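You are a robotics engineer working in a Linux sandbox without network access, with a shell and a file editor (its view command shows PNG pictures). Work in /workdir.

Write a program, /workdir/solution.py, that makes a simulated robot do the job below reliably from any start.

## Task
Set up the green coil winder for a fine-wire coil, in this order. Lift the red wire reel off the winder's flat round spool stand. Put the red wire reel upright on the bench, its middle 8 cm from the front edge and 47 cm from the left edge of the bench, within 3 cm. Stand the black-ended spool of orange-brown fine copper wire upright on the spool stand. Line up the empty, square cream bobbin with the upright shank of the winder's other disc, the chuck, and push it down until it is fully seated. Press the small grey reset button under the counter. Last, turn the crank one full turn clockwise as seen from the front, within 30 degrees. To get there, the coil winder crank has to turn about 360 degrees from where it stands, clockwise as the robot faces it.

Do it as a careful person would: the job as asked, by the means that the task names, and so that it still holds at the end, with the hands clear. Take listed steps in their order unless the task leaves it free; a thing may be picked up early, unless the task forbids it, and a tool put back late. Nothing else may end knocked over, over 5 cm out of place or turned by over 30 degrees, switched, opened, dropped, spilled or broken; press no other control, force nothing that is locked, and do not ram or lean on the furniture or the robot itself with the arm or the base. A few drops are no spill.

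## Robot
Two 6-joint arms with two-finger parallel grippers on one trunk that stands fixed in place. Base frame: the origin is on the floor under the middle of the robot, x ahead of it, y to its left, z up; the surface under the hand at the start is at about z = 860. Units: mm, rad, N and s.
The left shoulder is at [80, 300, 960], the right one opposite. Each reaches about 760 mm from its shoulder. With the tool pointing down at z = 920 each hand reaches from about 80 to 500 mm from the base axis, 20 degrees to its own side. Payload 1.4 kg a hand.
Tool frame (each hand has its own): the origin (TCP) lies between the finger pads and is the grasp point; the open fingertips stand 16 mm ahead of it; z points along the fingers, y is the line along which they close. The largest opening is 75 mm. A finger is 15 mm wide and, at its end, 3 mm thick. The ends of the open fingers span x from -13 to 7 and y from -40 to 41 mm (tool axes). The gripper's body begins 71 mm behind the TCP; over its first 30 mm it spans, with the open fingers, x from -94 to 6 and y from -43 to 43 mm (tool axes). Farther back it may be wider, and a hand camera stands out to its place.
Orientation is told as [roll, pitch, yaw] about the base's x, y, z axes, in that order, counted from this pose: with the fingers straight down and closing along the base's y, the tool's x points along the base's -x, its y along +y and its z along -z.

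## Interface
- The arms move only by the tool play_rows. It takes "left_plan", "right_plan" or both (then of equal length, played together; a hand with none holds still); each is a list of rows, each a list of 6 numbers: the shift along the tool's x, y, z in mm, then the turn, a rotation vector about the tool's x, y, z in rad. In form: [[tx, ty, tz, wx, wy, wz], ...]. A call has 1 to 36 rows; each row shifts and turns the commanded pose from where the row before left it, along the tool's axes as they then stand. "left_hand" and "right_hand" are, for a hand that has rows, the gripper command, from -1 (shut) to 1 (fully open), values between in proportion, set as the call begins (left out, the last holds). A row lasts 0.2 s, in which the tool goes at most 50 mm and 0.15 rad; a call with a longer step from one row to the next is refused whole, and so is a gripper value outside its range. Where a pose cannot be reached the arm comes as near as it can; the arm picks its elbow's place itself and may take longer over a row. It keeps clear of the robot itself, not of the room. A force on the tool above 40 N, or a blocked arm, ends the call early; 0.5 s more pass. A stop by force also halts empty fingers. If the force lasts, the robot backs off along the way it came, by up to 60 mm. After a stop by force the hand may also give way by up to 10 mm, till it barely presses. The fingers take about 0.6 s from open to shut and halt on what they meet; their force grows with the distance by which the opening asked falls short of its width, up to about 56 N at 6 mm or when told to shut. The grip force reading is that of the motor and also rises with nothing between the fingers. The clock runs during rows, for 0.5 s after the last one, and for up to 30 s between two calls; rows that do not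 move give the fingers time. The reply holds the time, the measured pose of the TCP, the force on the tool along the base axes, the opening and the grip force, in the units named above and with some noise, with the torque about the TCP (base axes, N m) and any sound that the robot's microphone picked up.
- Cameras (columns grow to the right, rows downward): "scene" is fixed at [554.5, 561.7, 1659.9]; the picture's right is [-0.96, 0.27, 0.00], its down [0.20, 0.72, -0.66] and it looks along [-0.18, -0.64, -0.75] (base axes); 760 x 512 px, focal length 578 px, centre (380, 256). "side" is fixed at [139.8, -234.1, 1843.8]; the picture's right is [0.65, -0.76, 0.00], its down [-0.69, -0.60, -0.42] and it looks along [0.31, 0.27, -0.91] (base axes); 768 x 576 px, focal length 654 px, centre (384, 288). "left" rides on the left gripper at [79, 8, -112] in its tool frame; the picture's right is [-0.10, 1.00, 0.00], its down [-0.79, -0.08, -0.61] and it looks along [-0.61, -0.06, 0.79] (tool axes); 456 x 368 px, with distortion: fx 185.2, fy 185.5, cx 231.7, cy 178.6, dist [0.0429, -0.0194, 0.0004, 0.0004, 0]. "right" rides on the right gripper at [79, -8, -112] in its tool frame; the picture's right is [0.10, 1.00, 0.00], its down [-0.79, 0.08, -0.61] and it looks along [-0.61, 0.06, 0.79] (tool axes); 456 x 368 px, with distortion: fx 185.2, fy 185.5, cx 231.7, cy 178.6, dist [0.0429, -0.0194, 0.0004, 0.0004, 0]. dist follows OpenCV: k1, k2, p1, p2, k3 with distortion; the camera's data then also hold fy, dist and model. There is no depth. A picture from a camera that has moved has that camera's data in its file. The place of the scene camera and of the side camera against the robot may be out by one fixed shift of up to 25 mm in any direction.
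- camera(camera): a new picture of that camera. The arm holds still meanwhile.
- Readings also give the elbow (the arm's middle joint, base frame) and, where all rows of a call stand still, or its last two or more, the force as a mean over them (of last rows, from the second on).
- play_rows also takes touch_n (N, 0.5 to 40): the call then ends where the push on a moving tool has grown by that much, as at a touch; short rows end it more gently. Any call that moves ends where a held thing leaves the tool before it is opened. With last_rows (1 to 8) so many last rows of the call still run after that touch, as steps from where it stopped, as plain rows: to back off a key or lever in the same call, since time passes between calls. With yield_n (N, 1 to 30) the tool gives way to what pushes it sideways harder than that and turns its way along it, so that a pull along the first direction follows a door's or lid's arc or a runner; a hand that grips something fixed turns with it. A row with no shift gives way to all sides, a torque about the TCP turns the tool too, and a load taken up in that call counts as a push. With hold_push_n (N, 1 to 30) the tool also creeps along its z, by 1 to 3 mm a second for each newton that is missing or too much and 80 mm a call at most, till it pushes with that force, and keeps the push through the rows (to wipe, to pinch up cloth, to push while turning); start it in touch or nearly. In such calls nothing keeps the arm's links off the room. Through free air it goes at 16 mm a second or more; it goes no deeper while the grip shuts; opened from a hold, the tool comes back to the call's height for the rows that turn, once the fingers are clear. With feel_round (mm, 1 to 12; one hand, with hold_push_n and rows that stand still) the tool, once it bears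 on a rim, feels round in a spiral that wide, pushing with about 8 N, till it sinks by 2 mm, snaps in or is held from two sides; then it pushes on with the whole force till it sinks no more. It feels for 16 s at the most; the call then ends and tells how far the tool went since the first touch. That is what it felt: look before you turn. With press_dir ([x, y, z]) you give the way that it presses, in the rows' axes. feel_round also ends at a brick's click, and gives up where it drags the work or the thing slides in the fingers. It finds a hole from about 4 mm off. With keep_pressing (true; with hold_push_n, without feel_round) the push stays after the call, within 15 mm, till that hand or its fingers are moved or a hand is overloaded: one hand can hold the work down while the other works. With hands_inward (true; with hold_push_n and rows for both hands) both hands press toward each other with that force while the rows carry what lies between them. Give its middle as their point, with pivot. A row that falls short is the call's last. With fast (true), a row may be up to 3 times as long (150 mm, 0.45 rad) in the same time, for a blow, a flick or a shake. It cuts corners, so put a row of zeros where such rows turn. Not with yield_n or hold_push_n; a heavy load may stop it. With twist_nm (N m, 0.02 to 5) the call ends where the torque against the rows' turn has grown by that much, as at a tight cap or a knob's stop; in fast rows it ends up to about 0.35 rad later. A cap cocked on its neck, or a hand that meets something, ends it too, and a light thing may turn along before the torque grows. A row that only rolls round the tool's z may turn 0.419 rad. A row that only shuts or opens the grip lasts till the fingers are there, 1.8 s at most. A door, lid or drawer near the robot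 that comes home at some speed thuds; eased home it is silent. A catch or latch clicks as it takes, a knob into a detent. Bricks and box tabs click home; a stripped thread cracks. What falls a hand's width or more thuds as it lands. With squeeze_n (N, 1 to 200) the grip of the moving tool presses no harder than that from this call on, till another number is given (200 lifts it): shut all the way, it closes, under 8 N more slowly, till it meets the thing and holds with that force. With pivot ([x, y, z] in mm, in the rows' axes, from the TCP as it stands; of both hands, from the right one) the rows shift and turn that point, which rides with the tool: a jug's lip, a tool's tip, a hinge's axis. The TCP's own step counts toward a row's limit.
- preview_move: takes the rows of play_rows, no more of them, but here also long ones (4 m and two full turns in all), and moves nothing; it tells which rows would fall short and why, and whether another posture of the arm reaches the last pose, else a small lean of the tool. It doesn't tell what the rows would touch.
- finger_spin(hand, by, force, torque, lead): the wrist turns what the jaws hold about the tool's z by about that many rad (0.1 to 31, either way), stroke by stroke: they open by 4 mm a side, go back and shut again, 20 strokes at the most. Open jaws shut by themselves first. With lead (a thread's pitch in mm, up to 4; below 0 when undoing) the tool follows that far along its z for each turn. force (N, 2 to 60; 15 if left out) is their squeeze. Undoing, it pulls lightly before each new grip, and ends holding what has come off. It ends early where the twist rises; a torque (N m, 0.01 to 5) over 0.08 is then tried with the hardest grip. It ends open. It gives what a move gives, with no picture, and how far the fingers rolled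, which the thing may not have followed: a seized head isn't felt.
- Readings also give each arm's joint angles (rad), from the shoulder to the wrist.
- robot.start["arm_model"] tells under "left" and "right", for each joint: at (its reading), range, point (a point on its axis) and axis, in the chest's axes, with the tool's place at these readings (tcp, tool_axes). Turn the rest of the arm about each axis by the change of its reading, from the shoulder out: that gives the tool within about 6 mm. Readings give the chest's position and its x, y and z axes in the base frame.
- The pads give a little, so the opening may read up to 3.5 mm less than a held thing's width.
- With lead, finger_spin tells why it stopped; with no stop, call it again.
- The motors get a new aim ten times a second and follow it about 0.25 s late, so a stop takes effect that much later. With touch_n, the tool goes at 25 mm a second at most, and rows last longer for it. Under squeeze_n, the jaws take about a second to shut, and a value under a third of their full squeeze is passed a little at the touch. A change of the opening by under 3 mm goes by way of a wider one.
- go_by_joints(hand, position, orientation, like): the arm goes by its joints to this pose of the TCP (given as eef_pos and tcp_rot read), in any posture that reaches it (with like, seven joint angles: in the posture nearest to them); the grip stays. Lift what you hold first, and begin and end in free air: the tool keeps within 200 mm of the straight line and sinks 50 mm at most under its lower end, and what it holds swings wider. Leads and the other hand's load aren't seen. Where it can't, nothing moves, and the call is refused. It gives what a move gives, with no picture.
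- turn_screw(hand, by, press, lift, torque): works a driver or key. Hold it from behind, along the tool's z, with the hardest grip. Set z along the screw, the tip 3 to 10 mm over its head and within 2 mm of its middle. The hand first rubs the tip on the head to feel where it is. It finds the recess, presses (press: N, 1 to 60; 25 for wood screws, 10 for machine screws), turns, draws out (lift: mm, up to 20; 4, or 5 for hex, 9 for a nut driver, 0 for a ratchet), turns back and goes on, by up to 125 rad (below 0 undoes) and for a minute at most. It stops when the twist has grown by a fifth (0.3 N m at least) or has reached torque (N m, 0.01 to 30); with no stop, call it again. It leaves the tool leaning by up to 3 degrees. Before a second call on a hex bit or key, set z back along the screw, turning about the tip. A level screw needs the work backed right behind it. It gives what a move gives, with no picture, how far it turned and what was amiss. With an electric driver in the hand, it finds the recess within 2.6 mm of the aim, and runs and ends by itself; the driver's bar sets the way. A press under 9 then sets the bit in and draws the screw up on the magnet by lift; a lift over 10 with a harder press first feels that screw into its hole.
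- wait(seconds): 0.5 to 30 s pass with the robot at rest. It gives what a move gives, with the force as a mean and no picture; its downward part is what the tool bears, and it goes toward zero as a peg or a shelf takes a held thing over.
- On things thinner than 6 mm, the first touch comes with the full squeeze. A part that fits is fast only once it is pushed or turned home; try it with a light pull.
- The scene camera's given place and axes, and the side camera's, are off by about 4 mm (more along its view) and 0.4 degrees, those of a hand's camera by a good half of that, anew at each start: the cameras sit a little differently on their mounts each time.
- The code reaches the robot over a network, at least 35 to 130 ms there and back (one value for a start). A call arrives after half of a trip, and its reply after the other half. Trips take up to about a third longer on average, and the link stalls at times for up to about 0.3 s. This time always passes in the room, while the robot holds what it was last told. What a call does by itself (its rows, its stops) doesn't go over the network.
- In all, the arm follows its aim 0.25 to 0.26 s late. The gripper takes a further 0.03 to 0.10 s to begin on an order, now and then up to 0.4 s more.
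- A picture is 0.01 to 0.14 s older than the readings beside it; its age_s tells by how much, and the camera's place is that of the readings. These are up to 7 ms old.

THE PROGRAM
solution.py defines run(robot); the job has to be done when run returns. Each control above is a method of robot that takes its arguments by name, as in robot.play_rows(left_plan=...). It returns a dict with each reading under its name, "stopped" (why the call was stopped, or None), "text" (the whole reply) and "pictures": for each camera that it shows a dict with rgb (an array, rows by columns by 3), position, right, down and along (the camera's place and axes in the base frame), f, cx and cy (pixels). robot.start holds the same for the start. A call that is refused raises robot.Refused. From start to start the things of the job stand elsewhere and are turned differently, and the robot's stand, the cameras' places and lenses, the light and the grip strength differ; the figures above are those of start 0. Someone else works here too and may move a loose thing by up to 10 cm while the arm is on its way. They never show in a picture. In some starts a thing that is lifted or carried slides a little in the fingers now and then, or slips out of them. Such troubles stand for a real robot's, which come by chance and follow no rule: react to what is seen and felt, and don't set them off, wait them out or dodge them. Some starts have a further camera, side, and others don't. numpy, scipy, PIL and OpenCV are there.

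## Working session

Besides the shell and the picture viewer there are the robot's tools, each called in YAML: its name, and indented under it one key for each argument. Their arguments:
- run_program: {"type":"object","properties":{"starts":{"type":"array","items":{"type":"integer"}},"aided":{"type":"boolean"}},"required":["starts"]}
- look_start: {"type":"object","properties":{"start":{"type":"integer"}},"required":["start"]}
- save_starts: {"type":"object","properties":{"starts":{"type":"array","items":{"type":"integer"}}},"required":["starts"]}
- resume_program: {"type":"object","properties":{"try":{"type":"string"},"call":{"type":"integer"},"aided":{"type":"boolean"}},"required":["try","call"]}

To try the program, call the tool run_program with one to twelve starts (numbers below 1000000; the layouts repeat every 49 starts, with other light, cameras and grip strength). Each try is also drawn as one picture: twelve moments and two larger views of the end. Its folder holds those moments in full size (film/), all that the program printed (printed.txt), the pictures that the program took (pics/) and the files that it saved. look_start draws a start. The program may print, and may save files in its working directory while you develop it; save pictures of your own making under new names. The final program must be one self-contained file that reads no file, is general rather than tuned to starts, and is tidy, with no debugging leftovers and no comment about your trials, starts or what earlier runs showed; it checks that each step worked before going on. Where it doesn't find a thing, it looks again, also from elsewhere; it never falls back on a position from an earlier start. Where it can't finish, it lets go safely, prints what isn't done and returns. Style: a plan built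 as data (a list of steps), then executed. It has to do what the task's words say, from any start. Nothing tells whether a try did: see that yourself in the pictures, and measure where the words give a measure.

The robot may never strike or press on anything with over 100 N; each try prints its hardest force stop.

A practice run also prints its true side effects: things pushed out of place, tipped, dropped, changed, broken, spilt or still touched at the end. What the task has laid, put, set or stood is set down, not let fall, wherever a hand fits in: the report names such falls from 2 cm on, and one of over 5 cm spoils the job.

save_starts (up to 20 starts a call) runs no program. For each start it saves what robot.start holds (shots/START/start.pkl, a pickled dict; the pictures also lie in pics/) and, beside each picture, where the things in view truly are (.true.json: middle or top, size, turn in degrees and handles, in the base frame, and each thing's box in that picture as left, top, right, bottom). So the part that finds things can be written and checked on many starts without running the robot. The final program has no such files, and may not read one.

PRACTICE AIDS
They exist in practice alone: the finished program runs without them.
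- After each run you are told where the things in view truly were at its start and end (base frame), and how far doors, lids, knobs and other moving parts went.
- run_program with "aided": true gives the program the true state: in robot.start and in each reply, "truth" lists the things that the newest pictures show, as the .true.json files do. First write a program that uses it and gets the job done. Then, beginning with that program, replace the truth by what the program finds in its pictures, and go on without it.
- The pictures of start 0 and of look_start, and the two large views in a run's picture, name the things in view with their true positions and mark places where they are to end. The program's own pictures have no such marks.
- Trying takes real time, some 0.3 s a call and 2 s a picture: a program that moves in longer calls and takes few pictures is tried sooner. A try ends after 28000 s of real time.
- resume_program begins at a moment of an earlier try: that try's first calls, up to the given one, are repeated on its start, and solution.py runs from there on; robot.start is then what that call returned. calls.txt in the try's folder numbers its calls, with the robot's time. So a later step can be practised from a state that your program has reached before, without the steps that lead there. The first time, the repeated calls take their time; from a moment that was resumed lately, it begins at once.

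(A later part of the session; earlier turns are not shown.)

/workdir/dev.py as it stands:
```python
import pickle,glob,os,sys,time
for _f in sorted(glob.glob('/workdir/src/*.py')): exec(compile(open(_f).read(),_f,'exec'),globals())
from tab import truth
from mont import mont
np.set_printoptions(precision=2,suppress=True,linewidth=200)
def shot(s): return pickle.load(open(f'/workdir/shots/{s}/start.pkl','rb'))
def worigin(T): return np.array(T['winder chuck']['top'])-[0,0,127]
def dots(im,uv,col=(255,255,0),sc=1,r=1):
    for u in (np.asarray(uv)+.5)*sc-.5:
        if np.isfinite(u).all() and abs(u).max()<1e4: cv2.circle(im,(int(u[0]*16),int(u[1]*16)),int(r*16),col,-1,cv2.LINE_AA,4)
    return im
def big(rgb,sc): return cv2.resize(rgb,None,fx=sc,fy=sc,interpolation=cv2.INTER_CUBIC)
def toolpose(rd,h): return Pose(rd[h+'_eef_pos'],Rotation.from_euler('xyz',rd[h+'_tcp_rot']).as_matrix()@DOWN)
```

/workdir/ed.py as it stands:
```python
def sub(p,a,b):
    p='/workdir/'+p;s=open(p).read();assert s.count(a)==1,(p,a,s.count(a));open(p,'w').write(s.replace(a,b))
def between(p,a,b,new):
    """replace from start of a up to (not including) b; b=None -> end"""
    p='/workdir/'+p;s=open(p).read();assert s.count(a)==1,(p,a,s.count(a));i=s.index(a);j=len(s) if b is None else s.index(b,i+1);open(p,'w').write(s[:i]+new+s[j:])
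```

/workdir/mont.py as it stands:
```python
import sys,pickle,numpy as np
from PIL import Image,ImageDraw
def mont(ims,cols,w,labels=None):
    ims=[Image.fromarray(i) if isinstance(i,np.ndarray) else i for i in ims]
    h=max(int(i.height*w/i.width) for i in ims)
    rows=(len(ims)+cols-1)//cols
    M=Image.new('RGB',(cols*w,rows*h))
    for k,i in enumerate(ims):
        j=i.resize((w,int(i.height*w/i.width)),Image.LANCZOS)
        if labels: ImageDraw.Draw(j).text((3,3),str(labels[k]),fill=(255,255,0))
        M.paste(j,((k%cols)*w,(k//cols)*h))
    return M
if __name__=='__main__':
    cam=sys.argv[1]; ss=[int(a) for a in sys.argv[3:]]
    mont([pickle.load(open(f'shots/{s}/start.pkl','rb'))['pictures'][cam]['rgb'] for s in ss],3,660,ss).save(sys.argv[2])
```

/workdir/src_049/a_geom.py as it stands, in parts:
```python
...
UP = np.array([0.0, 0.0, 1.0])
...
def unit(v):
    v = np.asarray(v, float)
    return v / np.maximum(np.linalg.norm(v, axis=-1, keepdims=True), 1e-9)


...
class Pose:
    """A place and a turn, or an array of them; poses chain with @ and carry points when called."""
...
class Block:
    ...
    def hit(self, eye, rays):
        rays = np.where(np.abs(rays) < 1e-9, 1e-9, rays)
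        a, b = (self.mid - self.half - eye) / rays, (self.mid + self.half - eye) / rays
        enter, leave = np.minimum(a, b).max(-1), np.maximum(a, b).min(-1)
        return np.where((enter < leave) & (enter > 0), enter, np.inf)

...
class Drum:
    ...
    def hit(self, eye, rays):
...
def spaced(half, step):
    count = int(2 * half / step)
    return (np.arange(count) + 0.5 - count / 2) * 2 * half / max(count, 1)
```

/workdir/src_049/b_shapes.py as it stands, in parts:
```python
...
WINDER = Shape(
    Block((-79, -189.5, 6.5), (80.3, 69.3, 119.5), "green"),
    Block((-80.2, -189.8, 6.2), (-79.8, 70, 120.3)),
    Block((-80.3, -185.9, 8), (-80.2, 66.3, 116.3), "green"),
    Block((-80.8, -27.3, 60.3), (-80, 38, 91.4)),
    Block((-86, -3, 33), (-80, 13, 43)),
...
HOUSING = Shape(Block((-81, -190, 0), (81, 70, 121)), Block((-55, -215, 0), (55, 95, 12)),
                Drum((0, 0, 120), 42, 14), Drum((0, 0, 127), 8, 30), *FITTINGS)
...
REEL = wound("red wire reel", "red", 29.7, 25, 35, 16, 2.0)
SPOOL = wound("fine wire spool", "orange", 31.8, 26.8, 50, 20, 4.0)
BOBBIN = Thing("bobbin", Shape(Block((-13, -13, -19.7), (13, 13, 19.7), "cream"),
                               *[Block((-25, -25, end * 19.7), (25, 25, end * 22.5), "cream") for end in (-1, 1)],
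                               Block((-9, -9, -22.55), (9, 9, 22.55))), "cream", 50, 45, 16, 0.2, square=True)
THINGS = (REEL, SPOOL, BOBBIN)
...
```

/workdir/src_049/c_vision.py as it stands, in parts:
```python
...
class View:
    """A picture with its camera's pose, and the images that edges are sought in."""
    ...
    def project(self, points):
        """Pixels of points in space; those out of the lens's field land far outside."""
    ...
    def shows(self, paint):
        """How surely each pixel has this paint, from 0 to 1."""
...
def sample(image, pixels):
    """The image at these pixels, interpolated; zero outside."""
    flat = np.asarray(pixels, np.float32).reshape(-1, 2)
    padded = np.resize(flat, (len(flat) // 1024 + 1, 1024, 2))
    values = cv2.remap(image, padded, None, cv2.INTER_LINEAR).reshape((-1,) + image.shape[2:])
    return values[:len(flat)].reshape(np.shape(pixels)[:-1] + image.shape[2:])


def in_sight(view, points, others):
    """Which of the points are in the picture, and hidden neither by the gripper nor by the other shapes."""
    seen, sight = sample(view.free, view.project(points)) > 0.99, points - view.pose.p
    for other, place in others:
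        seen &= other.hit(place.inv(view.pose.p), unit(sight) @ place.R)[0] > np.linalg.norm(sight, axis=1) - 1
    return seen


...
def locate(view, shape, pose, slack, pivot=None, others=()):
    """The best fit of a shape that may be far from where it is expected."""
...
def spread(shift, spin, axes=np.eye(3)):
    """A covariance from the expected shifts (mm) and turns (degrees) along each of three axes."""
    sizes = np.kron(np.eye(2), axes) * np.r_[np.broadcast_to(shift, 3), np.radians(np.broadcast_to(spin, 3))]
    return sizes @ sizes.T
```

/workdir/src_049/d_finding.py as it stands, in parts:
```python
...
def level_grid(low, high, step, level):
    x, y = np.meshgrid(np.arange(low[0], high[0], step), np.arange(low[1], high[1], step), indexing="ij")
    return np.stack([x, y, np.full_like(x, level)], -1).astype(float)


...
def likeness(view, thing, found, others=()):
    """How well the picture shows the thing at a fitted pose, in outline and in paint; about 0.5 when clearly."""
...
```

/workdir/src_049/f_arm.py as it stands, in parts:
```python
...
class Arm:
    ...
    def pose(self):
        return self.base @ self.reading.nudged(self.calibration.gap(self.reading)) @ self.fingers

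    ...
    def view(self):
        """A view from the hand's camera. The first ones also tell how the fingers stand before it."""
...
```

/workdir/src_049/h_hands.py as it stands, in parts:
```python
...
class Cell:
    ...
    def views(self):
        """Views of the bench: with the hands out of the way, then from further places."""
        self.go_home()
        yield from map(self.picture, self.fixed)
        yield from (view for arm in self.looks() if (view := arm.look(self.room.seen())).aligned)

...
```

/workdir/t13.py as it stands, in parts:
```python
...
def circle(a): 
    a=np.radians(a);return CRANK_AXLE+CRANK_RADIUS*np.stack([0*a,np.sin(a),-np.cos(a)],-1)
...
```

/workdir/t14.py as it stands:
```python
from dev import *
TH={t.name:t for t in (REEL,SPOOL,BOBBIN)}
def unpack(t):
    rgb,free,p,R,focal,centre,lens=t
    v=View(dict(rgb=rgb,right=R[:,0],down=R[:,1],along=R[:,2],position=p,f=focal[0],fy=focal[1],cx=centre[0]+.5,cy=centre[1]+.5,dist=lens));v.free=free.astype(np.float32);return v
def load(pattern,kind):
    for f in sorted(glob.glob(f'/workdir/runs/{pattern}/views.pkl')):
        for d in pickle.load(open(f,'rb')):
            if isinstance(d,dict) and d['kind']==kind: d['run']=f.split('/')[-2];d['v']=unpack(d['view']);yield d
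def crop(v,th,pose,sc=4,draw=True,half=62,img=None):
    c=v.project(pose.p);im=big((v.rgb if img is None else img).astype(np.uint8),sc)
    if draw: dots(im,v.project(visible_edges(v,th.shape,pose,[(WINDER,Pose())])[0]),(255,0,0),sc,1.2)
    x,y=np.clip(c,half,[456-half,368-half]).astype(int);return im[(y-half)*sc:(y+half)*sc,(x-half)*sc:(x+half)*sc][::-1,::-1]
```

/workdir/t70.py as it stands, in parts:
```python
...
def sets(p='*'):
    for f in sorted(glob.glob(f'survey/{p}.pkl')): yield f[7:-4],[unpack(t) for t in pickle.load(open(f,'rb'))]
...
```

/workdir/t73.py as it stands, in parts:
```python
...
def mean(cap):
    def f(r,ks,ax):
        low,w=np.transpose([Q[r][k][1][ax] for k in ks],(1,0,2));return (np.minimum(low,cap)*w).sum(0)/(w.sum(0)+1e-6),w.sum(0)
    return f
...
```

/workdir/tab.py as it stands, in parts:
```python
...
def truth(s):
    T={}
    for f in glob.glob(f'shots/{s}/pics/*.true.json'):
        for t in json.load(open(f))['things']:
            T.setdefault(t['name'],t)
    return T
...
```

```bash
cd /workdir && cat src/b_shapes.py src/d_finding.py
```

```text
class Shape:
    """A thing made of blocks and drums, in its own frame."""

    def __init__(self, *parts):
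        self.parts = parts
        self.hues = np.array([HUES.get(part.paint, 0) for part in parts] + [0])

    def distance(self, points):
        return np.min([part.distance(points) for part in self.parts], axis=0)

    def hit(self, eye, rays):
        """How far each ray goes, and the part that it meets (-1 for none)."""
        far = np.array([part.hit(eye, rays) for part in self.parts])
        return far.min(0), np.where(np.isfinite(far.min(0)), far.argmin(0), -1)

    def outline(self, eye, pixel):
        """Visible edge points, their tangents, and the step in hue across each."""
        step = max(3 * pixel * np.linalg.norm(eye - self.parts[0].mid), 1.5)
        found = [edge for part in self.parts for edge in part.edges(eye, step)]
        points, tangents = (np.concatenate(x) for x in zip(*found))
        rays = unit(points - eye)
        across = 0.3 * pixel * unit(np.cross(rays, tangents))
        depth = np.linalg.norm(points - eye, axis=1)
        distinct = np.diff(np.floor(np.cumsum(np.linalg.norm(np.cross(rays, tangents), axis=1))), prepend=0) > 0
        seen = distinct & (self.hit(eye, rays)[0] > depth - 0.3)
        (_, before), (_, after) = self.hit(eye, rays - across), self.hit(eye, rays + across)
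        hue = np.sign(self.hues[after] - self.hues[before])
        return points[seen], tangents[seen], hue[seen]


# ---------------------------------------------------------------- the things
# The winder's frame has its origin on the bench under the chuck, x away from
# the robot and z up. A loose thing's origin is its middle, and its z its axis.

HUES = {"green": 1, "red": -1, "orange": -1}
CHUCK = np.array([0.0, 0.0, 127.0])
STAND = np.array([20.0, -135.0, 124.0])
BUTTON = np.array([-86.0, 5.0, 38.0])
CRANK_AXLE = np.array([-130.0, -120.0, 75.0])
CRANK_HANDLE = np.array([0.0, 0.0, -50.0])

CRANK = Shape(Drum((31, 0, -50), 9.8, -52.5, axis=0), Drum((33.5, 0, -8), 3.9, -38))
CHUCK_BARS = Shape(*[Block((s * 28, -15.3, 127), (s * 30.6, 15.3, 134)) for s in (-1, 1)],
                   *[Block((-15.3, s * 28, 127), (15.3, s * 30.6, 134)) for s in (-1, 1)])
FITTINGS = (Drum((20, -135, 121), 47.4, 3), Drum((71, -70, 120), 2.8, 30), Drum((-80, -120, 75), 8.6, -22.6, axis=0),
            *[Drum((20 + a * 33.3, -135 + b * 33.3, 124), 2.1, 16) for a in (-1, 1) for b in (-1, 1)])
WINDER = Shape(
    Block((-79, -189.5, 6.5), (80.3, 69.3, 119.5), "green"),
    Block((-80.2, -189.8, 6.2), (-79.8, 70, 120.3)),
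    Block((-80.3, -185.9, 8), (-80.2, 66.3, 116.3), "green"),
    Block((-80.8, -27.3, 60.3), (-80, 38, 91.4)),
    Block((-86, -3, 33), (-80, 13, 43)),
    Drum((0, 0, 121.2), 42, 5.8),
    Drum((0, 0, 127), 7.3, 15),
    *FITTINGS,
)
HOUSING = Shape(Block((-81, -190, 0), (81, 70, 121)), Block((-55, -215, 0), (55, 95, 12)),
                Drum((0, 0, 120), 42, 14), Drum((0, 0, 127), 8, 30), *FITTINGS)


def chuck_at(angle):
    """The chuck's pose, turned by so many degrees."""
    return standing((0, 0, 0), angle)


def crank_at(angle):
    """The crank's pose, so many degrees clockwise from hanging down."""
    return Pose(CRANK_AXLE, turn(np.multiply.outer(np.radians(angle), [1, 0, 0])))


@dataclass(eq=False)
class Thing:
    """A loose thing: two flanges with a core between them, gripped at some depth under its top."""

    name: str
    shape: Shape
    paint: str
    width: float
    height: float
    depth: float
    weight: float
    square: bool = False

    def on(self, point, yaw=0.0, lying=False):
        """Its pose as it stands on a point, or lies there on its side."""
        rest = Pose(UP * self.width / 2, turn([0, np.pi / 2, 0])) if lying else Pose(UP * self.height / 2)
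        return standing(point, yaw) @ rest

    def askew(self, a, b):
        """By how many degrees it looks turned from one pose to the other."""
        cosines = np.abs(a.R.T @ b.R)
        return np.degrees(np.arccos(min(cosines[2, 2], cosines[0].max() if self.square else 1)))


def wound(name, paint, flange, wire, height, depth, weight):
    flanges = [Drum((0, 0, end * height / 2), flange, -end * 2.5) for end in (-1, 1)]
    shape = Shape(Drum((0, 0, 2.5 - height / 2), wire, height - 5, paint), *flanges)
    return Thing(name, shape, paint, 2 * flange, height, depth, weight)


REEL = wound("red wire reel", "red", 29.7, 25, 35, 16, 2.0)
SPOOL = wound("fine wire spool", "orange", 31.8, 26.8, 50, 20, 4.0)
BOBBIN = Thing("bobbin", Shape(Block((-13, -13, -19.7), (13, 13, 19.7), "cream"),
                               *[Block((-25, -25, end * 19.7), (25, 25, end * 22.5), "cream") for end in (-1, 1)],
                               Block((-9, -9, -22.55), (9, 9, 22.55))), "cream", 50, 45, 16, 0.2, square=True)
THINGS = (REEL, SPOOL, BOBBIN)


def finger(width, side):
    """The corners of one finger in the tool's frame."""
    corners = np.array([(7, 0, 16), (-9, 0, 15), (7, 3, 15), (-14, 0, 0), (7, 8, -10),
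                        (-42, 0, -36), (7, 22, -55), (7, 24, -70), (7, 0, -70), (-42, 0, -70)], float)
    return (corners + [0, width / 2, 0]) * [1, side, 1]


class Wire:
    """An outline given as chains of corners, for what is always seen from one place."""

    hues = np.zeros(1)

    def __init__(self, *chains):
        pieces = [(np.array(a), np.subtract(b, a)) for chain in chains for a, b in zip(chain, chain[1:])]
        runs = [(a + d / 2 + spaced(np.linalg.norm(d) / 2, 1.5)[:, None] * unit(d), unit(d)) for a, d in pieces]
        self.points = np.concatenate([points for points, _ in runs])
        self.tangents = np.concatenate([np.tile(d, (len(points), 1)) for points, d in runs])

    def outline(self, eye, pixel):
        return self.points, self.tangents, np.zeros(len(self.points))


FINGER_EDGE = [(6.5, 22.9, -50), (6.5, 16.9, -35), (6.5, 10.3, -20), (6.5, 6.3, -8), (6.5, 1.9, 15.5),
               (-2.3, 0, 15), (-19, 0, 0), (-26.5, 0, -14), (-35.5, 0, -26)]
OPEN_FINGERS = Wire(*[[(x, side * (37.5 + y), z) for x, y, z in FINGER_EDGE] for side in (-1, 1)])


# ---------------------------------------------------------------- finding things

def level_grid(low, high, step, level):
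    x, y = np.meshgrid(np.arange(low[0], high[0], step), np.arange(low[1], high[1], step), indexing="ij")
    return np.stack([x, y, np.full_like(x, level)], -1).astype(float)


def patches(view, paint, size, grid, count):
    """The points of a level grid at which the clearest patches of a paint and size are seen."""
    step = grid[1, 0, 0] - grid[0, 0, 0]
    marked = sample(view.shows(paint), view.project(grid))
    blob = cv2.GaussianBlur(marked, (0, 0), size / step / 4) - cv2.GaussianBlur(marked, (0, 0), size / step / 1.5)
    peaks = (blob > 0.03) & (blob == cv2.dilate(blob, np.ones((int(size / step / 2) | 1,) * 2)))
    return grid[peaks][np.argsort(-blob[peaks])[:count]]


def find_winder(view, level, lean):
    """The winder's pose as the view has it, tried on the largest green patches nearby; None if it does not show."""
    middle, fits = WINDER.parts[0].mid, [Fit(Pose())]
    mask = cv2.morphologyEx((view.shows("green") > 0.7).astype(np.uint8), cv2.MORPH_OPEN, np.ones((5, 5)))
    outlines = cv2.findContours(mask, cv2.RETR_EXTERNAL, cv2.CHAIN_APPROX_SIMPLE)[0]
    for outline in sorted(outlines, key=cv2.contourArea, reverse=True)[:3]:
        m = cv2.moments(cv2.convexHull(outline))
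        spot = view.on_level([m["m10"] / m["m00"], m["m01"] / m["m00"]], level + middle[2])[0]
        if np.linalg.norm(spot[:2]) < 1200:
            fits.append(locate(view, WINDER, Pose(spot - middle), spread((30, 30, 18), (lean, lean, 4)), spot))
    best = max(fits, key=lambda f: f.merit)
    return best.pose if best.support > 0.48 and best.count > 80 else None


def likeness(view, thing, found, others=()):
    """How well the picture shows the thing at a fitted pose, in outline and in paint; about 0.5 when clearly."""
    span = np.linspace(-0.8, 0.8, 36) * thing.width
    pixels = view.project(found.pose.p + (np.stack(np.meshgrid(span, span), -1).reshape(-1, 2) @ view.pose.R.T[:2]))
    pixels = pixels[sample(view.free, pixels) > 0.99]
    if len(pixels) < 200:
        return 0.0
    rays = view.rays(pixels)
    far, part = thing.shape.hit(found.pose.inv(view.pose.p), rays @ found.pose.R)
    painted = np.array([p.paint == thing.paint for p in thing.shape.parts] + [False])[part]
    for other, place in others:
        painted &= other.hit(place.inv(view.pose.p), rays @ place.R)[0] > far
    if min(painted.sum(), (part < 0).sum(), (part > 0).sum()) < 30:
        return 0.0
    shown = sample(view.shows(thing.paint), pixels)
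    contrast = max(shown[painted].mean() - shown[part < 0].mean(), 0)
    if thing.paint != "cream":
        contrast *= 1 - np.median(sample(view.shows("cream"), pixels[part > 0]))
    return found.support * np.sqrt(contrast)


def resemblance(view, thing, place, slack, others):
    """How much the view shows the thing near a pose, and its pose there."""
    found = locate(view, thing.shape, place, slack, others=others)
    return likeness(view, thing, found, others), found.pose


def recognise(view, thing, point, fallen, others):
    """How much the view shows the thing resting near a point, and its pose. One that has fallen may lean or lie."""
    yaws, spin = ((0, 45), 20) if thing.square else ((0,), 0.1)
    rests = [(1.0, thing.on(point, yaw), spread((14, 14, 2), (1.5, 1.5, spin))) for yaw in yaws]
    if fallen:
        rests += [(0.92, thing.on(point + 6 * UP, yaw), spread((14, 14, 5), (15, 15, spin))) for yaw in yaws]
        rests += [(0.92, thing.on(point, yaw, True), spread((14, 14, 3), (4, 4, 15))) for yaw in range(0, 180, 30)]
    found = [(odds, *resemblance(view, thing, place, slack, others)) for odds, place, slack in rests]
    return max(found, key=lambda one: one[0] * one[1])[1:]


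def search(view, thing, level, low, high, fallen, others):
    """The poses in which the thing seems to rest on a level."""
    rise = thing.height * (0.8 if thing.square else 0.3)
    points = patches(view, thing.paint, thing.width, level_grid(low, high, 4, level + rise), 3) - rise * UP
    found = (recognise(view, thing, point, fallen, others) for point in points)
    return [place for score, place in found if score > 0.3]


def label_vote(view, thing, place, others):
    """1 if the view shows the label to be on the end that the pose has as its top, -1 if on the other, else 0."""
    facing = unit(view.pose.p - place.p) @ place.R[:, 2]
    end = np.sign(facing) * thing.height / 2
    ring = [(r * np.cos(a), r * np.sin(a), end) for r in (13, 17, 21) for a in spaced(np.pi, 0.1)]
    if thing.square or abs(facing) < 0.35 or not in_sight(view, place(ring), others).all():
        return 0
    dark, bright = np.percentile(sample(view.soft, view.project(place(ring))).mean(1) + 20, [40, 92])
    return np.sign(facing) * (int(bright > 1.3 * dark) - int(bright < 1.15 * dark))


def colour_changes(view, axis, offsets, span):
    """How much the colour changes across lines on the bench's plane, piece by piece, and how well each piece shows."""
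    grid = np.zeros((len(offsets), len(span), 3))
    grid[..., axis], grid[..., 1 - axis] = offsets[:, None], span
    pixels = view.project(grid)
    seen = (sample(view.free, pixels) > 0.99) & (HOUSING.hit(view.pose.p, unit(grid - view.pose.p))[1] < 0)
    colour = np.log(sample(view.soft, pixels) + 10)
    colour += 2 * (colour - colour.mean(2, keepdims=True))
    change = np.linalg.norm(cv2.filter2D(colour, -1, np.sign(np.arange(-8.0, 9))[:, None] / 8), axis=2)
    area = np.abs(np.linalg.det(np.stack(np.gradient(pixels, axis=(0, 1)), -1)))
    return cv2.dilate(change, np.ones((5, 1))), cv2.erode(seen.astype(np.uint8), np.ones((17, 1))) * np.minimum(area, 6)


def first_line(view, axis, offsets, span):
    """The first line on the way out where the colour changes along most of its length, and how well it shows."""
    change, weight = colour_changes(view, axis, offsets, span)
    order = np.argsort(change, axis=1)
    change, weight = np.take_along_axis(change, order, 1), np.take_along_axis(weight, order, 1).cumsum(1)
    low = change[np.arange(len(change)), (weight >= weight[:, -1:] / 4).argmax(1)] * (weight[:, -1] > 15)
    first = np.argmax(low > 0.18)
    if low[first] <= 0.18:
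        return np.nan, 0.0
    return np.average(offsets[first:first + 16], weights=low[first:first + 16] ** 4), weight[first, -1]


def bench_edge(views, axis, offsets, span):
    """The bench's edge as two or more of the views agree on it; None if it shows too poorly for that."""
    lines, weights = np.transpose([first_line(view, axis, offsets, span) for view in views])
    agree = np.abs(lines[:, None] - lines) < 15
    support = agree @ weights * (agree.sum(1) > 1)
    best = agree[support.argmax()]
    return np.average(lines[best], weights=weights[best]) if support.max() > 80 else None


def turned_to(views, shape, placed, angles, period, others):
    """The angle, from these on, at which a part that turns fits clearly best; None if there is none."""
    axis = unit(placed(0).gap(placed(1))[3:])

    def fitted(angle, reaches):
        found = fit(views, shape, placed(angle), spread(1.0, 0.2 + 6 * np.abs(axis)), reaches, others=others)
        return angle + np.degrees(placed(angle).gap(found.pose)[3:] @ axis), found.merit

    ends, merits = np.transpose([fitted(angle, (5, 3, 2)) for angle in angles])
    best = ends[merits.argmax()]
    rival = merits[np.abs(wrapped(ends - best, period)) > 15].max(initial=0)
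    return fitted(best, (2, 1.5, 1.5))[0] if merits.max() > max(3.1, 1.25 * rival) else None
```

```bash
cd /workdir && ls -la runs/*/views.pkl | awk '{print $5,$9}' | wc -l; grep -l label_vote t*.py; sed -n 1,200p src/c_vision.py | grep -n "def \|class " ; grep -n "def in_sight" -A12 src/c_vision.py; cat $(grep -l label_vote t*.py | tail -1); sed -n '/^class View/,/def project/p' src/c_vision.py
```

```text
125
t44.py
5:class View:
8:    def __init__(self, picture):
25:    def project(self, points):
35:    def rays(self, pixels):
40:    def on_level(self, pixels, level):
44:    def hide_gripper(self, tool, width):
54:    def shows(self, paint):
65:    def edge_strength(self, pixels, normals, hue, vivid):
76:def slopes(image):
80:def sample(image, pixels):
88:def in_sight(view, points, others):
96:def visible_edges(view, shape, pose, others=()):
103:def pixels_and_normals(view, points, tangents):
110:class Fit:
117:    def merit(self):
121:def fit(views, shape, pose, slack, reaches, pivot=None, others=(), start=None):
131:    def placed():
169:def guesses(view, shape, pose, slack, pivot=None, others=(), count=4):
197:def locate(view, shape, pose, slack, pivot=None, others=()):
200:    def best(starts, reaches):
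88:def in_sight(view, points, others):
89-    """Which of the points are in the picture, and hidden neither by the gripper nor by the other shapes."""
90-    seen, sight = sample(view.free, view.project(points)) > 0.99, points - view.pose.p
91-    for other, place in others:
92-        seen &= other.hit(place.inv(view.pose.p), unit(sight) @ place.R)[0] > np.linalg.norm(sight, axis=1) - 1
93-    return seen
94-
95-
96-def visible_edges(view, shape, pose, others=()):
97-    """Edge points of a shape that the view should show: points, tangents, hue steps."""
98-    points, tangents, hue = shape.outline(pose.inv(view.pose.p), 1 / view.focal[0])
99-    seen = in_sight(view, pose(points), others)
100-    return pose(points[seen]), tangents[seen] @ pose.R.T, hue[seen]
from dev import *
N={'insulated wire reel':REEL,'fine copper wire spool':SPOOL}
def ratio(view,thing,place):
    facing = unit(view.pose.p - place.p) @ place.R[:, 2]
    ring = [(r * np.cos(a), r * np.sin(a), np.sign(facing) * thing.height / 2) for r in (13, 17, 21) for a in spaced(np.pi, 0.1)]
    dark, bright = np.percentile(sample(view.soft, view.project(place(ring))).mean(1) + 20, [40, 92]);return bright/dark,facing
if __name__=='__main__':
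  out=[]
  for s in range(int(sys.argv[1]),49,2):
    st=shot(s);T=truth(s);O=worigin(T)
    for c in('scene','side'):
        if c in st['pictures']:
            v=View(st['pictures'][c]);f=find_winder(v,860);v.pose=f.pose.inv@v.pose
            if f.support<.48: continue
            for n,th in N.items():
                sc,P=resemblance(v,th,Pose(np.array(T[n]['centre'])-O),spread((5,5,3),(3,3,6)),[(WINDER,Pose())])
                if sc>.3: out.append((*np.round(ratio(v,th,P),2),label_vote(v,th,P,[(WINDER,Pose())]),s,c,th.name[:3]))
  out.sort();print(len(out),[tuple(map(str,o)) for o in out[:10]])
class View:
    """A picture with its camera's pose, and the images that edges are sought in."""

    def __init__(self, picture):
        self.rgb = np.asarray(picture["rgb"], np.float32)
        axes = np.array([picture["right"], picture["down"], picture["along"]], float).T
        self.pose = Pose(picture["position"], nearest_rotation(axes))
        self.focal = np.array([picture["f"], picture.get("fy", picture["f"])])
        self.centre = np.array([picture["cx"], picture["cy"]]) - 0.5
        self.lens = np.array(picture.get("dist", np.zeros(5)), float)
        self.free = np.ones(self.rgb.shape[:2], np.float32)
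        soft = cv2.GaussianBlur(self.rgb, (0, 0), 0.7)
        light = cv2.GaussianBlur(self.rgb.mean(2), (0, 0), 3.0) + 15
        hue = soft @ np.array([-0.62, 1.0, -0.38], np.float32)
        self.soft, self.hue = soft, hue / (soft.mean(2) + 15)
        self.hue_slope = np.dstack(slopes(cv2.GaussianBlur(hue, (0, 0), 0.8))) / light[..., None]
        yellow = cv2.GaussianBlur(soft @ np.array([0.5, 0.5, -1.0], np.float32), (0, 0), 0.7)
        gx, gy = slopes(np.dstack([soft / 3 ** 0.5, 2 * yellow]).astype(np.float32))
        self.tensor = np.dstack([(gx * gx - gy * gy).sum(2), 2 * (gx * gy).sum(2)]) / light[..., None] ** 2

    def project(self, points):
```

```bash
cd /workdir && grep -l "def unpack" t*.py | head -3; grep -h -A8 "def unpack" t*.py | head -12; cat > t78.py <<'E'
from dev import *
import warnings;warnings.simplefilter('ignore')
TH={t.name:t for t in THINGS};NAMES={REEL:'insulated wire reel',SPOOL:'fine copper wire spool',BOBBIN:'coil bobbin'}
def unpack(v):
    rgb,free,p,R,f,c,l=v
    w=View(dict(rgb=rgb,right=R[:,0],down=R[:,1],along=R[:,2],position=p,f=f[0],fy=f[1],cx=c[0]+.5,cy=c[1]+.5,dist=l));w.free=free.astype(np.float32);return w
if __name__=='__main__':
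  out=[]
  for f in sorted(glob.glob('runs/*/views.pkl'))[::-1][int(sys.argv[1]):80:2]:
    try: V=pickle.load(open(f,'rb'))
    except Exception: continue
    for k,e in enumerate(V):
        if e['kind']!='track' or e['held'] or e['name']=='bobbin' or not e['truth']: continue
        th=TH[e['name']];T=[t for t in e['truth'] if t['name']==NAMES[th]]
        if not T or abs(e['R'][2,2])<.9: continue
        v=unpack(e['view']);P=Pose(e['p'],e['R']);others=[(WINDER,Pose())]
        F=locate(v,th.shape,P,spread((6,6,3),(2,2,6)),P.p+UP*th.height/5,others)
        if not(F.support>.42 and F.count>35 and likeness(v,th,F,others)>.25): continue
        place=F.pose;facing=unit(v.pose.p-place.p)@place.R[:,2];end=np.sign(facing)*th.height/2
        ring=[(r*np.cos(a),r*np.sin(a),end) for r in(13,17,21) for a in spaced(np.pi,.1)]
        d,b=np.percentile(sample(v.soft,v.project(place(ring))).mean(1)+20,[40,92])
        out.append((f,k,th.name[:3],T[0].get('tilt',0),abs(facing),in_sight(v,place(ring),others).mean(),b/d,np.linalg.norm(v.pose.p-place.p)))
  pickle.dump(out,open(f'lab{sys.argv[1]}.pkl','wb'))
E
export OMP_NUM_THREADS=1 OPENBLAS_NUM_THREADS=1; time (python t78.py 0 & python t78.py 1; wait); python - <<'E'
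import pickle,numpy as np
o=pickle.load(open('/workdir/lab0.pkl','rb'))+pickle.load(open('/workdir/lab1.pkl','rb'))
print(len(o))
up=[x for x in o if (x[3] or 0)<45];dn=[x for x in o if (x[3] or 0)>135]
for n,g in(('up',up),('down',dn)):
    ok=[x for x in g if x[4]>=.35 and x[5]==1]
    r=np.array([x[6] for x in ok]);print(n,len(g),len(ok),np.percentile(r,[0,1,5,50,95,100]).round(2) if len(r) else '')
    print('facing',np.percentile([x[4] for x in g],[0,5,50,100]).round(2),'sight',np.percentile([x[5] for x in g],[0,5,25,50,100]).round(2))
for x in sorted([x for x in up if x[4]>=.35 and x[5]==1],key=lambda x:x[6])[:6]: print(x)
for x in dn: print(x[0],x[1],np.round(x[3:],2))
E
```

```text
t14.py
def unpack(t):
    rgb,free,p,R,focal,centre,lens=t
    v=View(dict(rgb=rgb,right=R[:,0],down=R[:,1],along=R[:,2],position=p,f=focal[0],fy=focal[1],cx=centre[0]+.5,cy=centre[1]+.5,dist=lens));v.free=free.astype(np.float32);return v
def load(pattern,kind):
    for f in sorted(glob.glob(f'/workdir/runs/{pattern}/views.pkl')):
        for d in pickle.load(open(f,'rb')):
            if isinstance(d,dict) and d['kind']==kind: d['run']=f.split('/')[-2];d['v']=unpack(d['view']);yield d
def crop(v,th,pose,sc=4,draw=True,half=62,img=None):
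    c=v.project(pose.p);im=big((v.rgb if img is None else img).astype(np.uint8),sc)
478
up 474 31 [1.24 1.24 1.27 1.58 2.05 2.29]
facing [0.   0.03 0.14 0.47] sight [0.   0.88 1.   1.   1.  ]
down 4 1 [1.22 1.22 1.22 1.22 1.22 1.22]
facing [0.05 0.05 0.14 0.45] sight [1. 1. 1. 1. 1.]
('runs/027_start138/views.pkl', 27, 'fin', 0, np.float64(0.3545102115336994), np.float64(1.0), np.float64(1.2385729720488206), np.float64(194.6892307327645))
('runs/027_start162/views.pkl', 13, 'fin', 0, np.float64(0.3629971630440187), np.float64(1.0), np.float64(1.2581018597255145), np.float64(199.51670864093919))
('runs/030_start186/views.pkl', 10, 'fin', 0, np.float64(0.3543585695600624), np.float64(1.0), np.float64(1.2780842924875948), np.float64(193.37504951870247))
('runs/030_start187/views.pkl', 17, 'fin', 0, np.float64(0.35433209606087673), np.float64(1.0), np.float64(1.2799650245793956), np.float64(194.15841920876605))
('runs/037_start112/views.pkl', 4, 'red', 0, np.float64(0.3508976221233916), np.float64(1.0), np.float64(1.4155013350289019), np.float64(190.90507171041517))
('runs/029_start134/views.pkl', 20, 'fin', 0, np.float64(0.3562229120041184), np.float64(1.0), np.float64(1.4449623845655977), np.float64(193.9912973553802))
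runs/048_start274/views.pkl 4 [1.8000e+02 5.0000e-02 1.0000e+00 1.2900e+00 1.8931e+02]
runs/047_start274/views.pkl 4 [180.     0.45   1.     1.22 198.12]
runs/047_start274/views.pkl 5 [180.     0.22   1.     1.3  138.7 ]
runs/030_start190/views.pkl 8 [1.8000e+02 7.0000e-02 1.0000e+00 1.2100e+00 1.8931e+02]
real	0m45.211s
user	1m19.029s
sys	0m1.902s
```

```bash
cd /workdir && ls survey | wc -l; ls survey | head -3; head -20 t75.py; sed -n '/^class Block/,$p' src/a_geom.py | grep -n "class \|def " ; sed -n '/^class Drum/,/def hit/p' src/a_geom.py; sed -n '/^def sample/,/^def in_sight/p' src/c_vision.py; sed -n '/def shows/,/def edge_strength/p' src/c_vision.py
```

```text
125
021_start3.pkl
021_start68.pkl
021_start77.pkl
from t70 import *
R=[]
for r,vs in sets():
    row=[]
    for ns in(0,1):
        us=[v for v in vs if not(ns and v.rgb.shape[1]==768)]
        f=bench_edge(us,0,FO,FS);l=f and bench_edge(us,1,LO,np.arange(f+40,350,6))
        row+=[f+210 if f else np.nan,l-220 if l else np.nan]
    R.append(row)
R=np.array(R);print(np.isnan(R).sum(0),np.nanmin(R,0),np.nanmax(R,0),np.nanmedian(R,0))
1:class Block:
4:    def __init__(self, low, high, paint=None):
8:    def distance(self, points):
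12:    def hit(self, eye, rays):
18:    def edges(self, eye, step):
29:class Drum:
32:    def __init__(self, foot, radius, length, paint=None, axis=2):
38:    def distance(self, points):
44:    def hit(self, eye, rays):
55:    def edges(self, eye, step):
71:def spaced(half, step):
class Drum:
    """A cylinder from its foot along one of the axes."""

    def __init__(self, foot, radius, length, paint=None, axis=2):
        self.axis = np.eye(3)[axis]
        self.across = np.delete(np.eye(3), axis, 0)
        self.mid = np.add(foot, self.axis * length / 2)
        self.radius, self.half, self.paint = radius, abs(length) / 2, paint

    def distance(self, points):
        q = points - self.mid
        a = np.linalg.norm(q @ self.across.T, axis=-1) - self.radius
        b = np.abs(q @ self.axis) - self.half
        return np.hypot(np.maximum(a, 0), np.maximum(b, 0)) + np.minimum(np.maximum(a, b), 0)

    def hit(self, eye, rays):
def sample(image, pixels):
    """The image at these pixels, interpolated; zero outside."""
    flat = np.asarray(pixels, np.float32).reshape(-1, 2)
    padded = np.resize(flat, (len(flat) // 1024 + 1, 1024, 2))
    values = cv2.remap(image, padded, None, cv2.INTER_LINEAR).reshape((-1,) + image.shape[2:])
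    return values[:len(flat)].reshape(np.shape(pixels)[:-1] + image.shape[2:])


def in_sight(view, points, others):
    def shows(self, paint):
        """How surely each pixel has this paint, from 0 to 1."""
        red, green, blue = np.log(self.soft + 4).transpose(2, 0, 1)
        warm, yellow = red - green, green - blue
        bright = green - np.median(green[self.free > 0])
        margins = {"green": [(-0.1 - warm) / 0.08, (yellow + 0.1) / 0.1, (0.35 - yellow) / 0.1],
                   "red": [(warm - 0.35) / 0.25, (0.4 - yellow) / 0.15],
                   "orange": [(warm - 0.3) / 0.15, (yellow - 0.4) / 0.25, (yellow - warm + 0.1) / 0.25],
                   "cream": [(0.15 - np.abs(warm)) / 0.05, yellow / 0.05, (0.35 - yellow) / 0.1, bright / 0.5]}
        return np.clip(np.min(margins[paint], axis=0), 0, 1) * self.free

    def edge_strength(self, pixels, normals, hue, vivid):
```

```bash
cd /workdir && head -14 t70.py; cat > t79.py <<'E'
from t70 import *
grid=level_grid((-205,-620),(200,-300),4,0)
def oddness(view):
    pts=grid.reshape(-1,3);seen=in_sight(view,pts,[(HOUSING,Pose())]).reshape(grid.shape[:2])
    rgb=sample(view.soft,view.project(grid));c=np.log(rgb+10)
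    c=c-np.median(c[seen],0) if seen.any() else c
    return rgb,seen,c
rows=[]
import itertools as it
for r,vs in it.islice(sets(),3,None,17):
    tiles=[];ms=[]
    for v in vs[:4]:
        rgb,seen,c=oddness(v);m=np.linalg.norm(c+2*(c-c.mean(2,keepdims=True)),axis=2)
        tiles.append(np.clip(rgb*1.6,0,255)*(0.3+0.7*seen[...,None]));ms.append(np.where(seen,m,9))
    while len(tiles)<4: tiles.append(0*tiles[0])
    m=np.min(ms,0);tiles.append(np.dstack([np.clip(m*300,0,255)]*3))
    rows.append(np.hstack([t[::-1,::-1] for t in tiles]));print(r)
im=cv2.resize(np.vstack(rows).astype(np.uint8),None,fx=2.2,fy=2.2);cv2.imwrite('v/clut.png',im[...,::-1])
E
python t79.py
```

```text
from t14 import *
def sets(p='*'):
    for f in sorted(glob.glob(f'survey/{p}.pkl')): yield f[7:-4],[unpack(t) for t in pickle.load(open(f,'rb'))]
def profile(views,axis,offsets,span,q=.25):
    change, weight = map(np.hstack, zip(*(colour_changes(view, axis, offsets, span) for view in views)))
    order = np.argsort(change, axis=1)
    change, weight = np.take_along_axis(change, order, 1), np.take_along_axis(weight, order, 1).cumsum(1)
    return change[np.arange(len(change)), (weight >= weight[:, -1:] *q).argmax(1)],weight[:,-1]
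FO,FS=np.arange(-110.0, -420, -1), np.arange(-450.0, 150, 6)
LO,LS=np.arange(140.0, 520), np.arange(-170, 350, 6)
if __name__=='__main__':
    rows=[]
    for r,vs in sets():
        f,_=profile(vs,0,FO,FS);l,_=profile(vs,1,LO,LS)
021_start79
025_start116
027_start140
029_start167
032_start193
036_start178
038_start233
039_start250
```

View /workdir/v/clut.png

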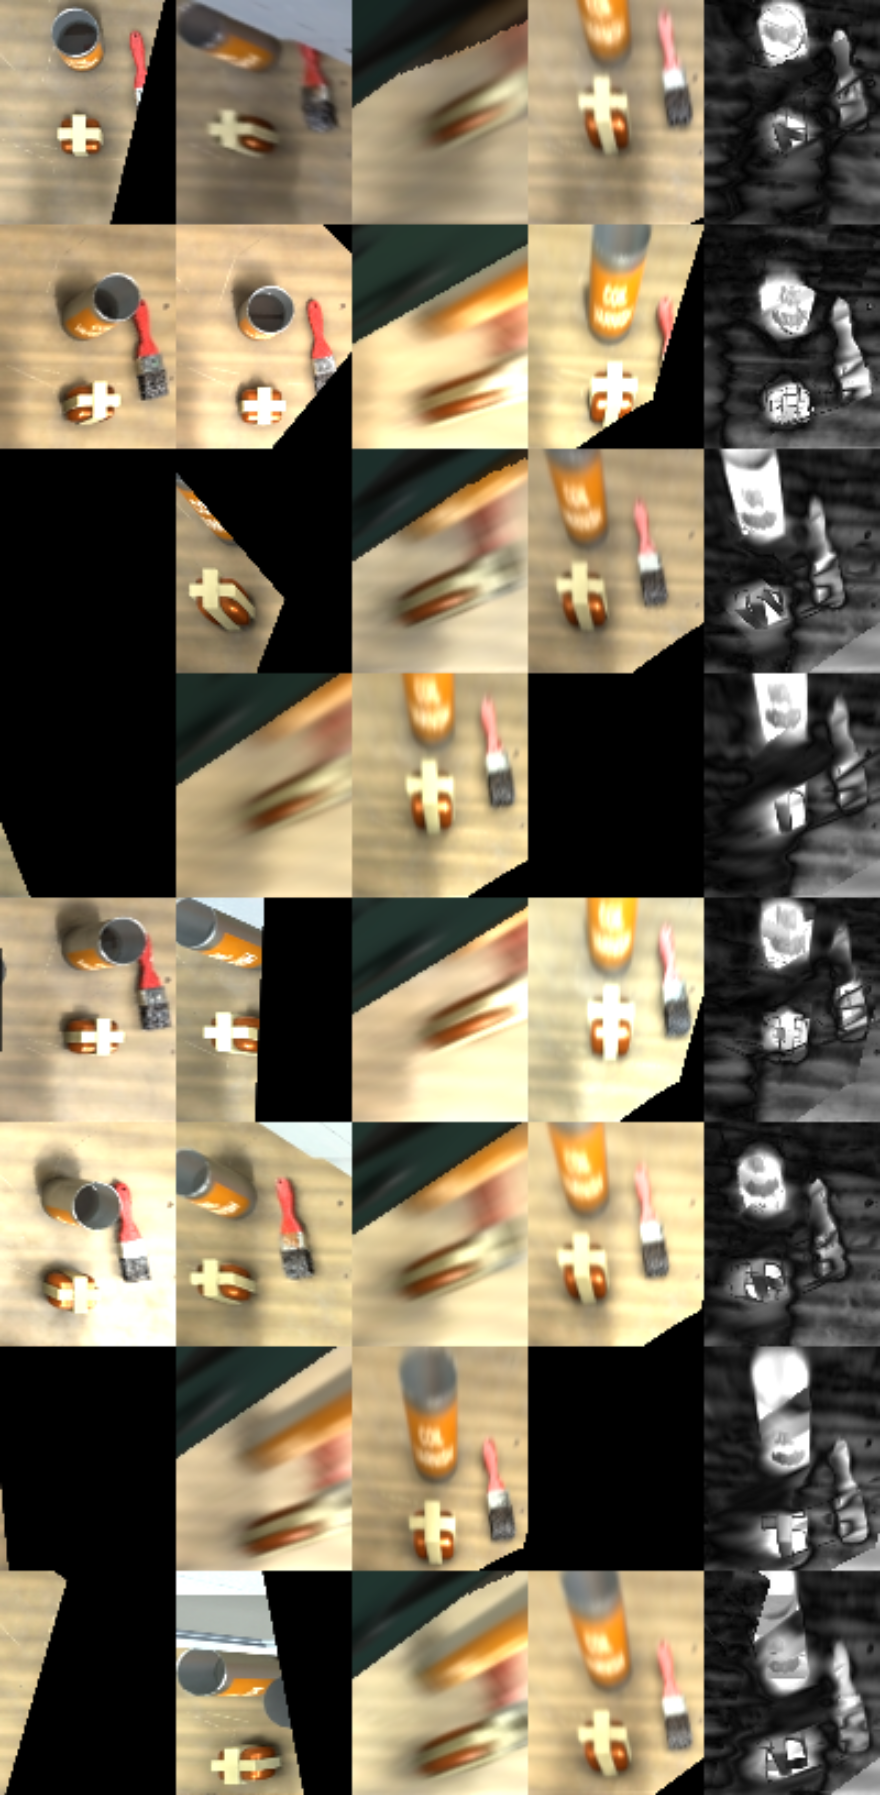

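```bash
cd /workdir && python - <<'E'
from ed import *
between('src/d_finding.py','def colour_changes','def first_line','''def bench_colours(view, grid):
    """The colour at each point of a grid on the bench, whether it is in sight, and the pixels that it covers."""
    pixels = view.project(grid)
    seen = (sample(view.free, pixels) > 0.99) & (HOUSING.hit(view.pose.p, unit(grid - view.pose.p))[1] < 0)
    colour = np.log(sample(view.soft, pixels) + 10)
    area = np.abs(np.linalg.det(np.stack(np.gradient(pixels, axis=(0, 1)), -1)))
    return colour + 2 * (colour - colour.mean(2, keepdims=True)), seen, area


def bare_bench(view, grid):
    """The points of a grid at which the view clearly shows nothing but the bench."""
    colour, seen, area = bench_colours(view, grid)
    seen &= area > 0.6
    odd = np.linalg.norm(colour - np.median(colour[seen], axis=0), axis=2) > 0.45 if seen.any() else ~seen
    return seen & (cv2.morphologyEx(odd.astype(np.uint8), cv2.MORPH_CLOSE, np.ones((9, 9))) == 0)


def colour_changes(view, axis, offsets, span):
    """How much the colour changes across lines on the bench's plane, piece by piece, and how well each piece shows."""
    grid = np.zeros((len(offsets), len(span), 3))
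    grid[..., axis], grid[..., 1 - axis] = offsets[:, None], span
    colour, seen, area = bench_colours(view, grid)
    change = np.linalg.norm(cv2.filter2D(colour, -1, np.sign(np.arange(-8.0, 9))[:, None] / 8), axis=2)
    return cv2.dilate(change, np.ones((5, 1))), cv2.erode(seen.astype(np.uint8), np.ones((17, 1))) * np.minimum(area, 6)


''')
E
cat > t80.py <<'E'
from t70 import *
import itertools as it
grid=level_grid((-205,-700),(260,200),5,0)
tiles=[]
for r,vs in it.islice(sets(),int(sys.argv[1]),None,3):
    if len(sys.argv)>2: vs=[v for v in vs if v.rgb.shape[1]!=768]
    taken=~np.any([bare_bench(v,grid) for v in vs],0)
    T=truth(int(r.split('start')[1])%49);O=worigin(T)
    im=cv2.resize(np.dstack([taken[:,:85]*200]*3).astype(np.uint8),None,fx=2,fy=2,interpolation=0)
    for n,rad in(('new field coil',38),('varnish tin',42)):
        if n in T:
            p=np.array(T[n]['centre'])-O;cv2.circle(im,(int((p[1]+700)/2.5+1),int((p[0]+205)/2.5+1)),int(rad/2.5),(255,0,0),1)
    cv2.line(im,(140,0),(140,200),(0,255,0));im=im[::-1,::-1].copy();im[:,:1]=(0,0,255);im[:1]=(0,0,255);cv2.putText(im,r[9:],(2,12),0,.4,(255,255,0));tiles.append(im)
tiles=tiles[:40]
cv2.imwrite('v/clut.png',np.vstack([np.hstack(tiles[k:k+8]) for k in range(0,40,8)])[...,::-1])
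print({k:v for k,v in T['new field coil'].items()},T['varnish tin'])
E
python t80.py 0
```

```text
{'name': 'new field coil', 'centre': [454.0, -370.0, 876.0], 'size': [74.0, 64.0, 33.0], 'yaw': -90.0, 'tilt': 0, 'foot_top_z': [860.0, 893.0]} {'name': 'varnish tin', 'centre': [614.0, -370.0, 890.0], 'size': [80.0, 80.0, 60.0], 'yaw': -90.0, 'tilt': 0, 'foot_top_z': [860.0, 920.0]}
```

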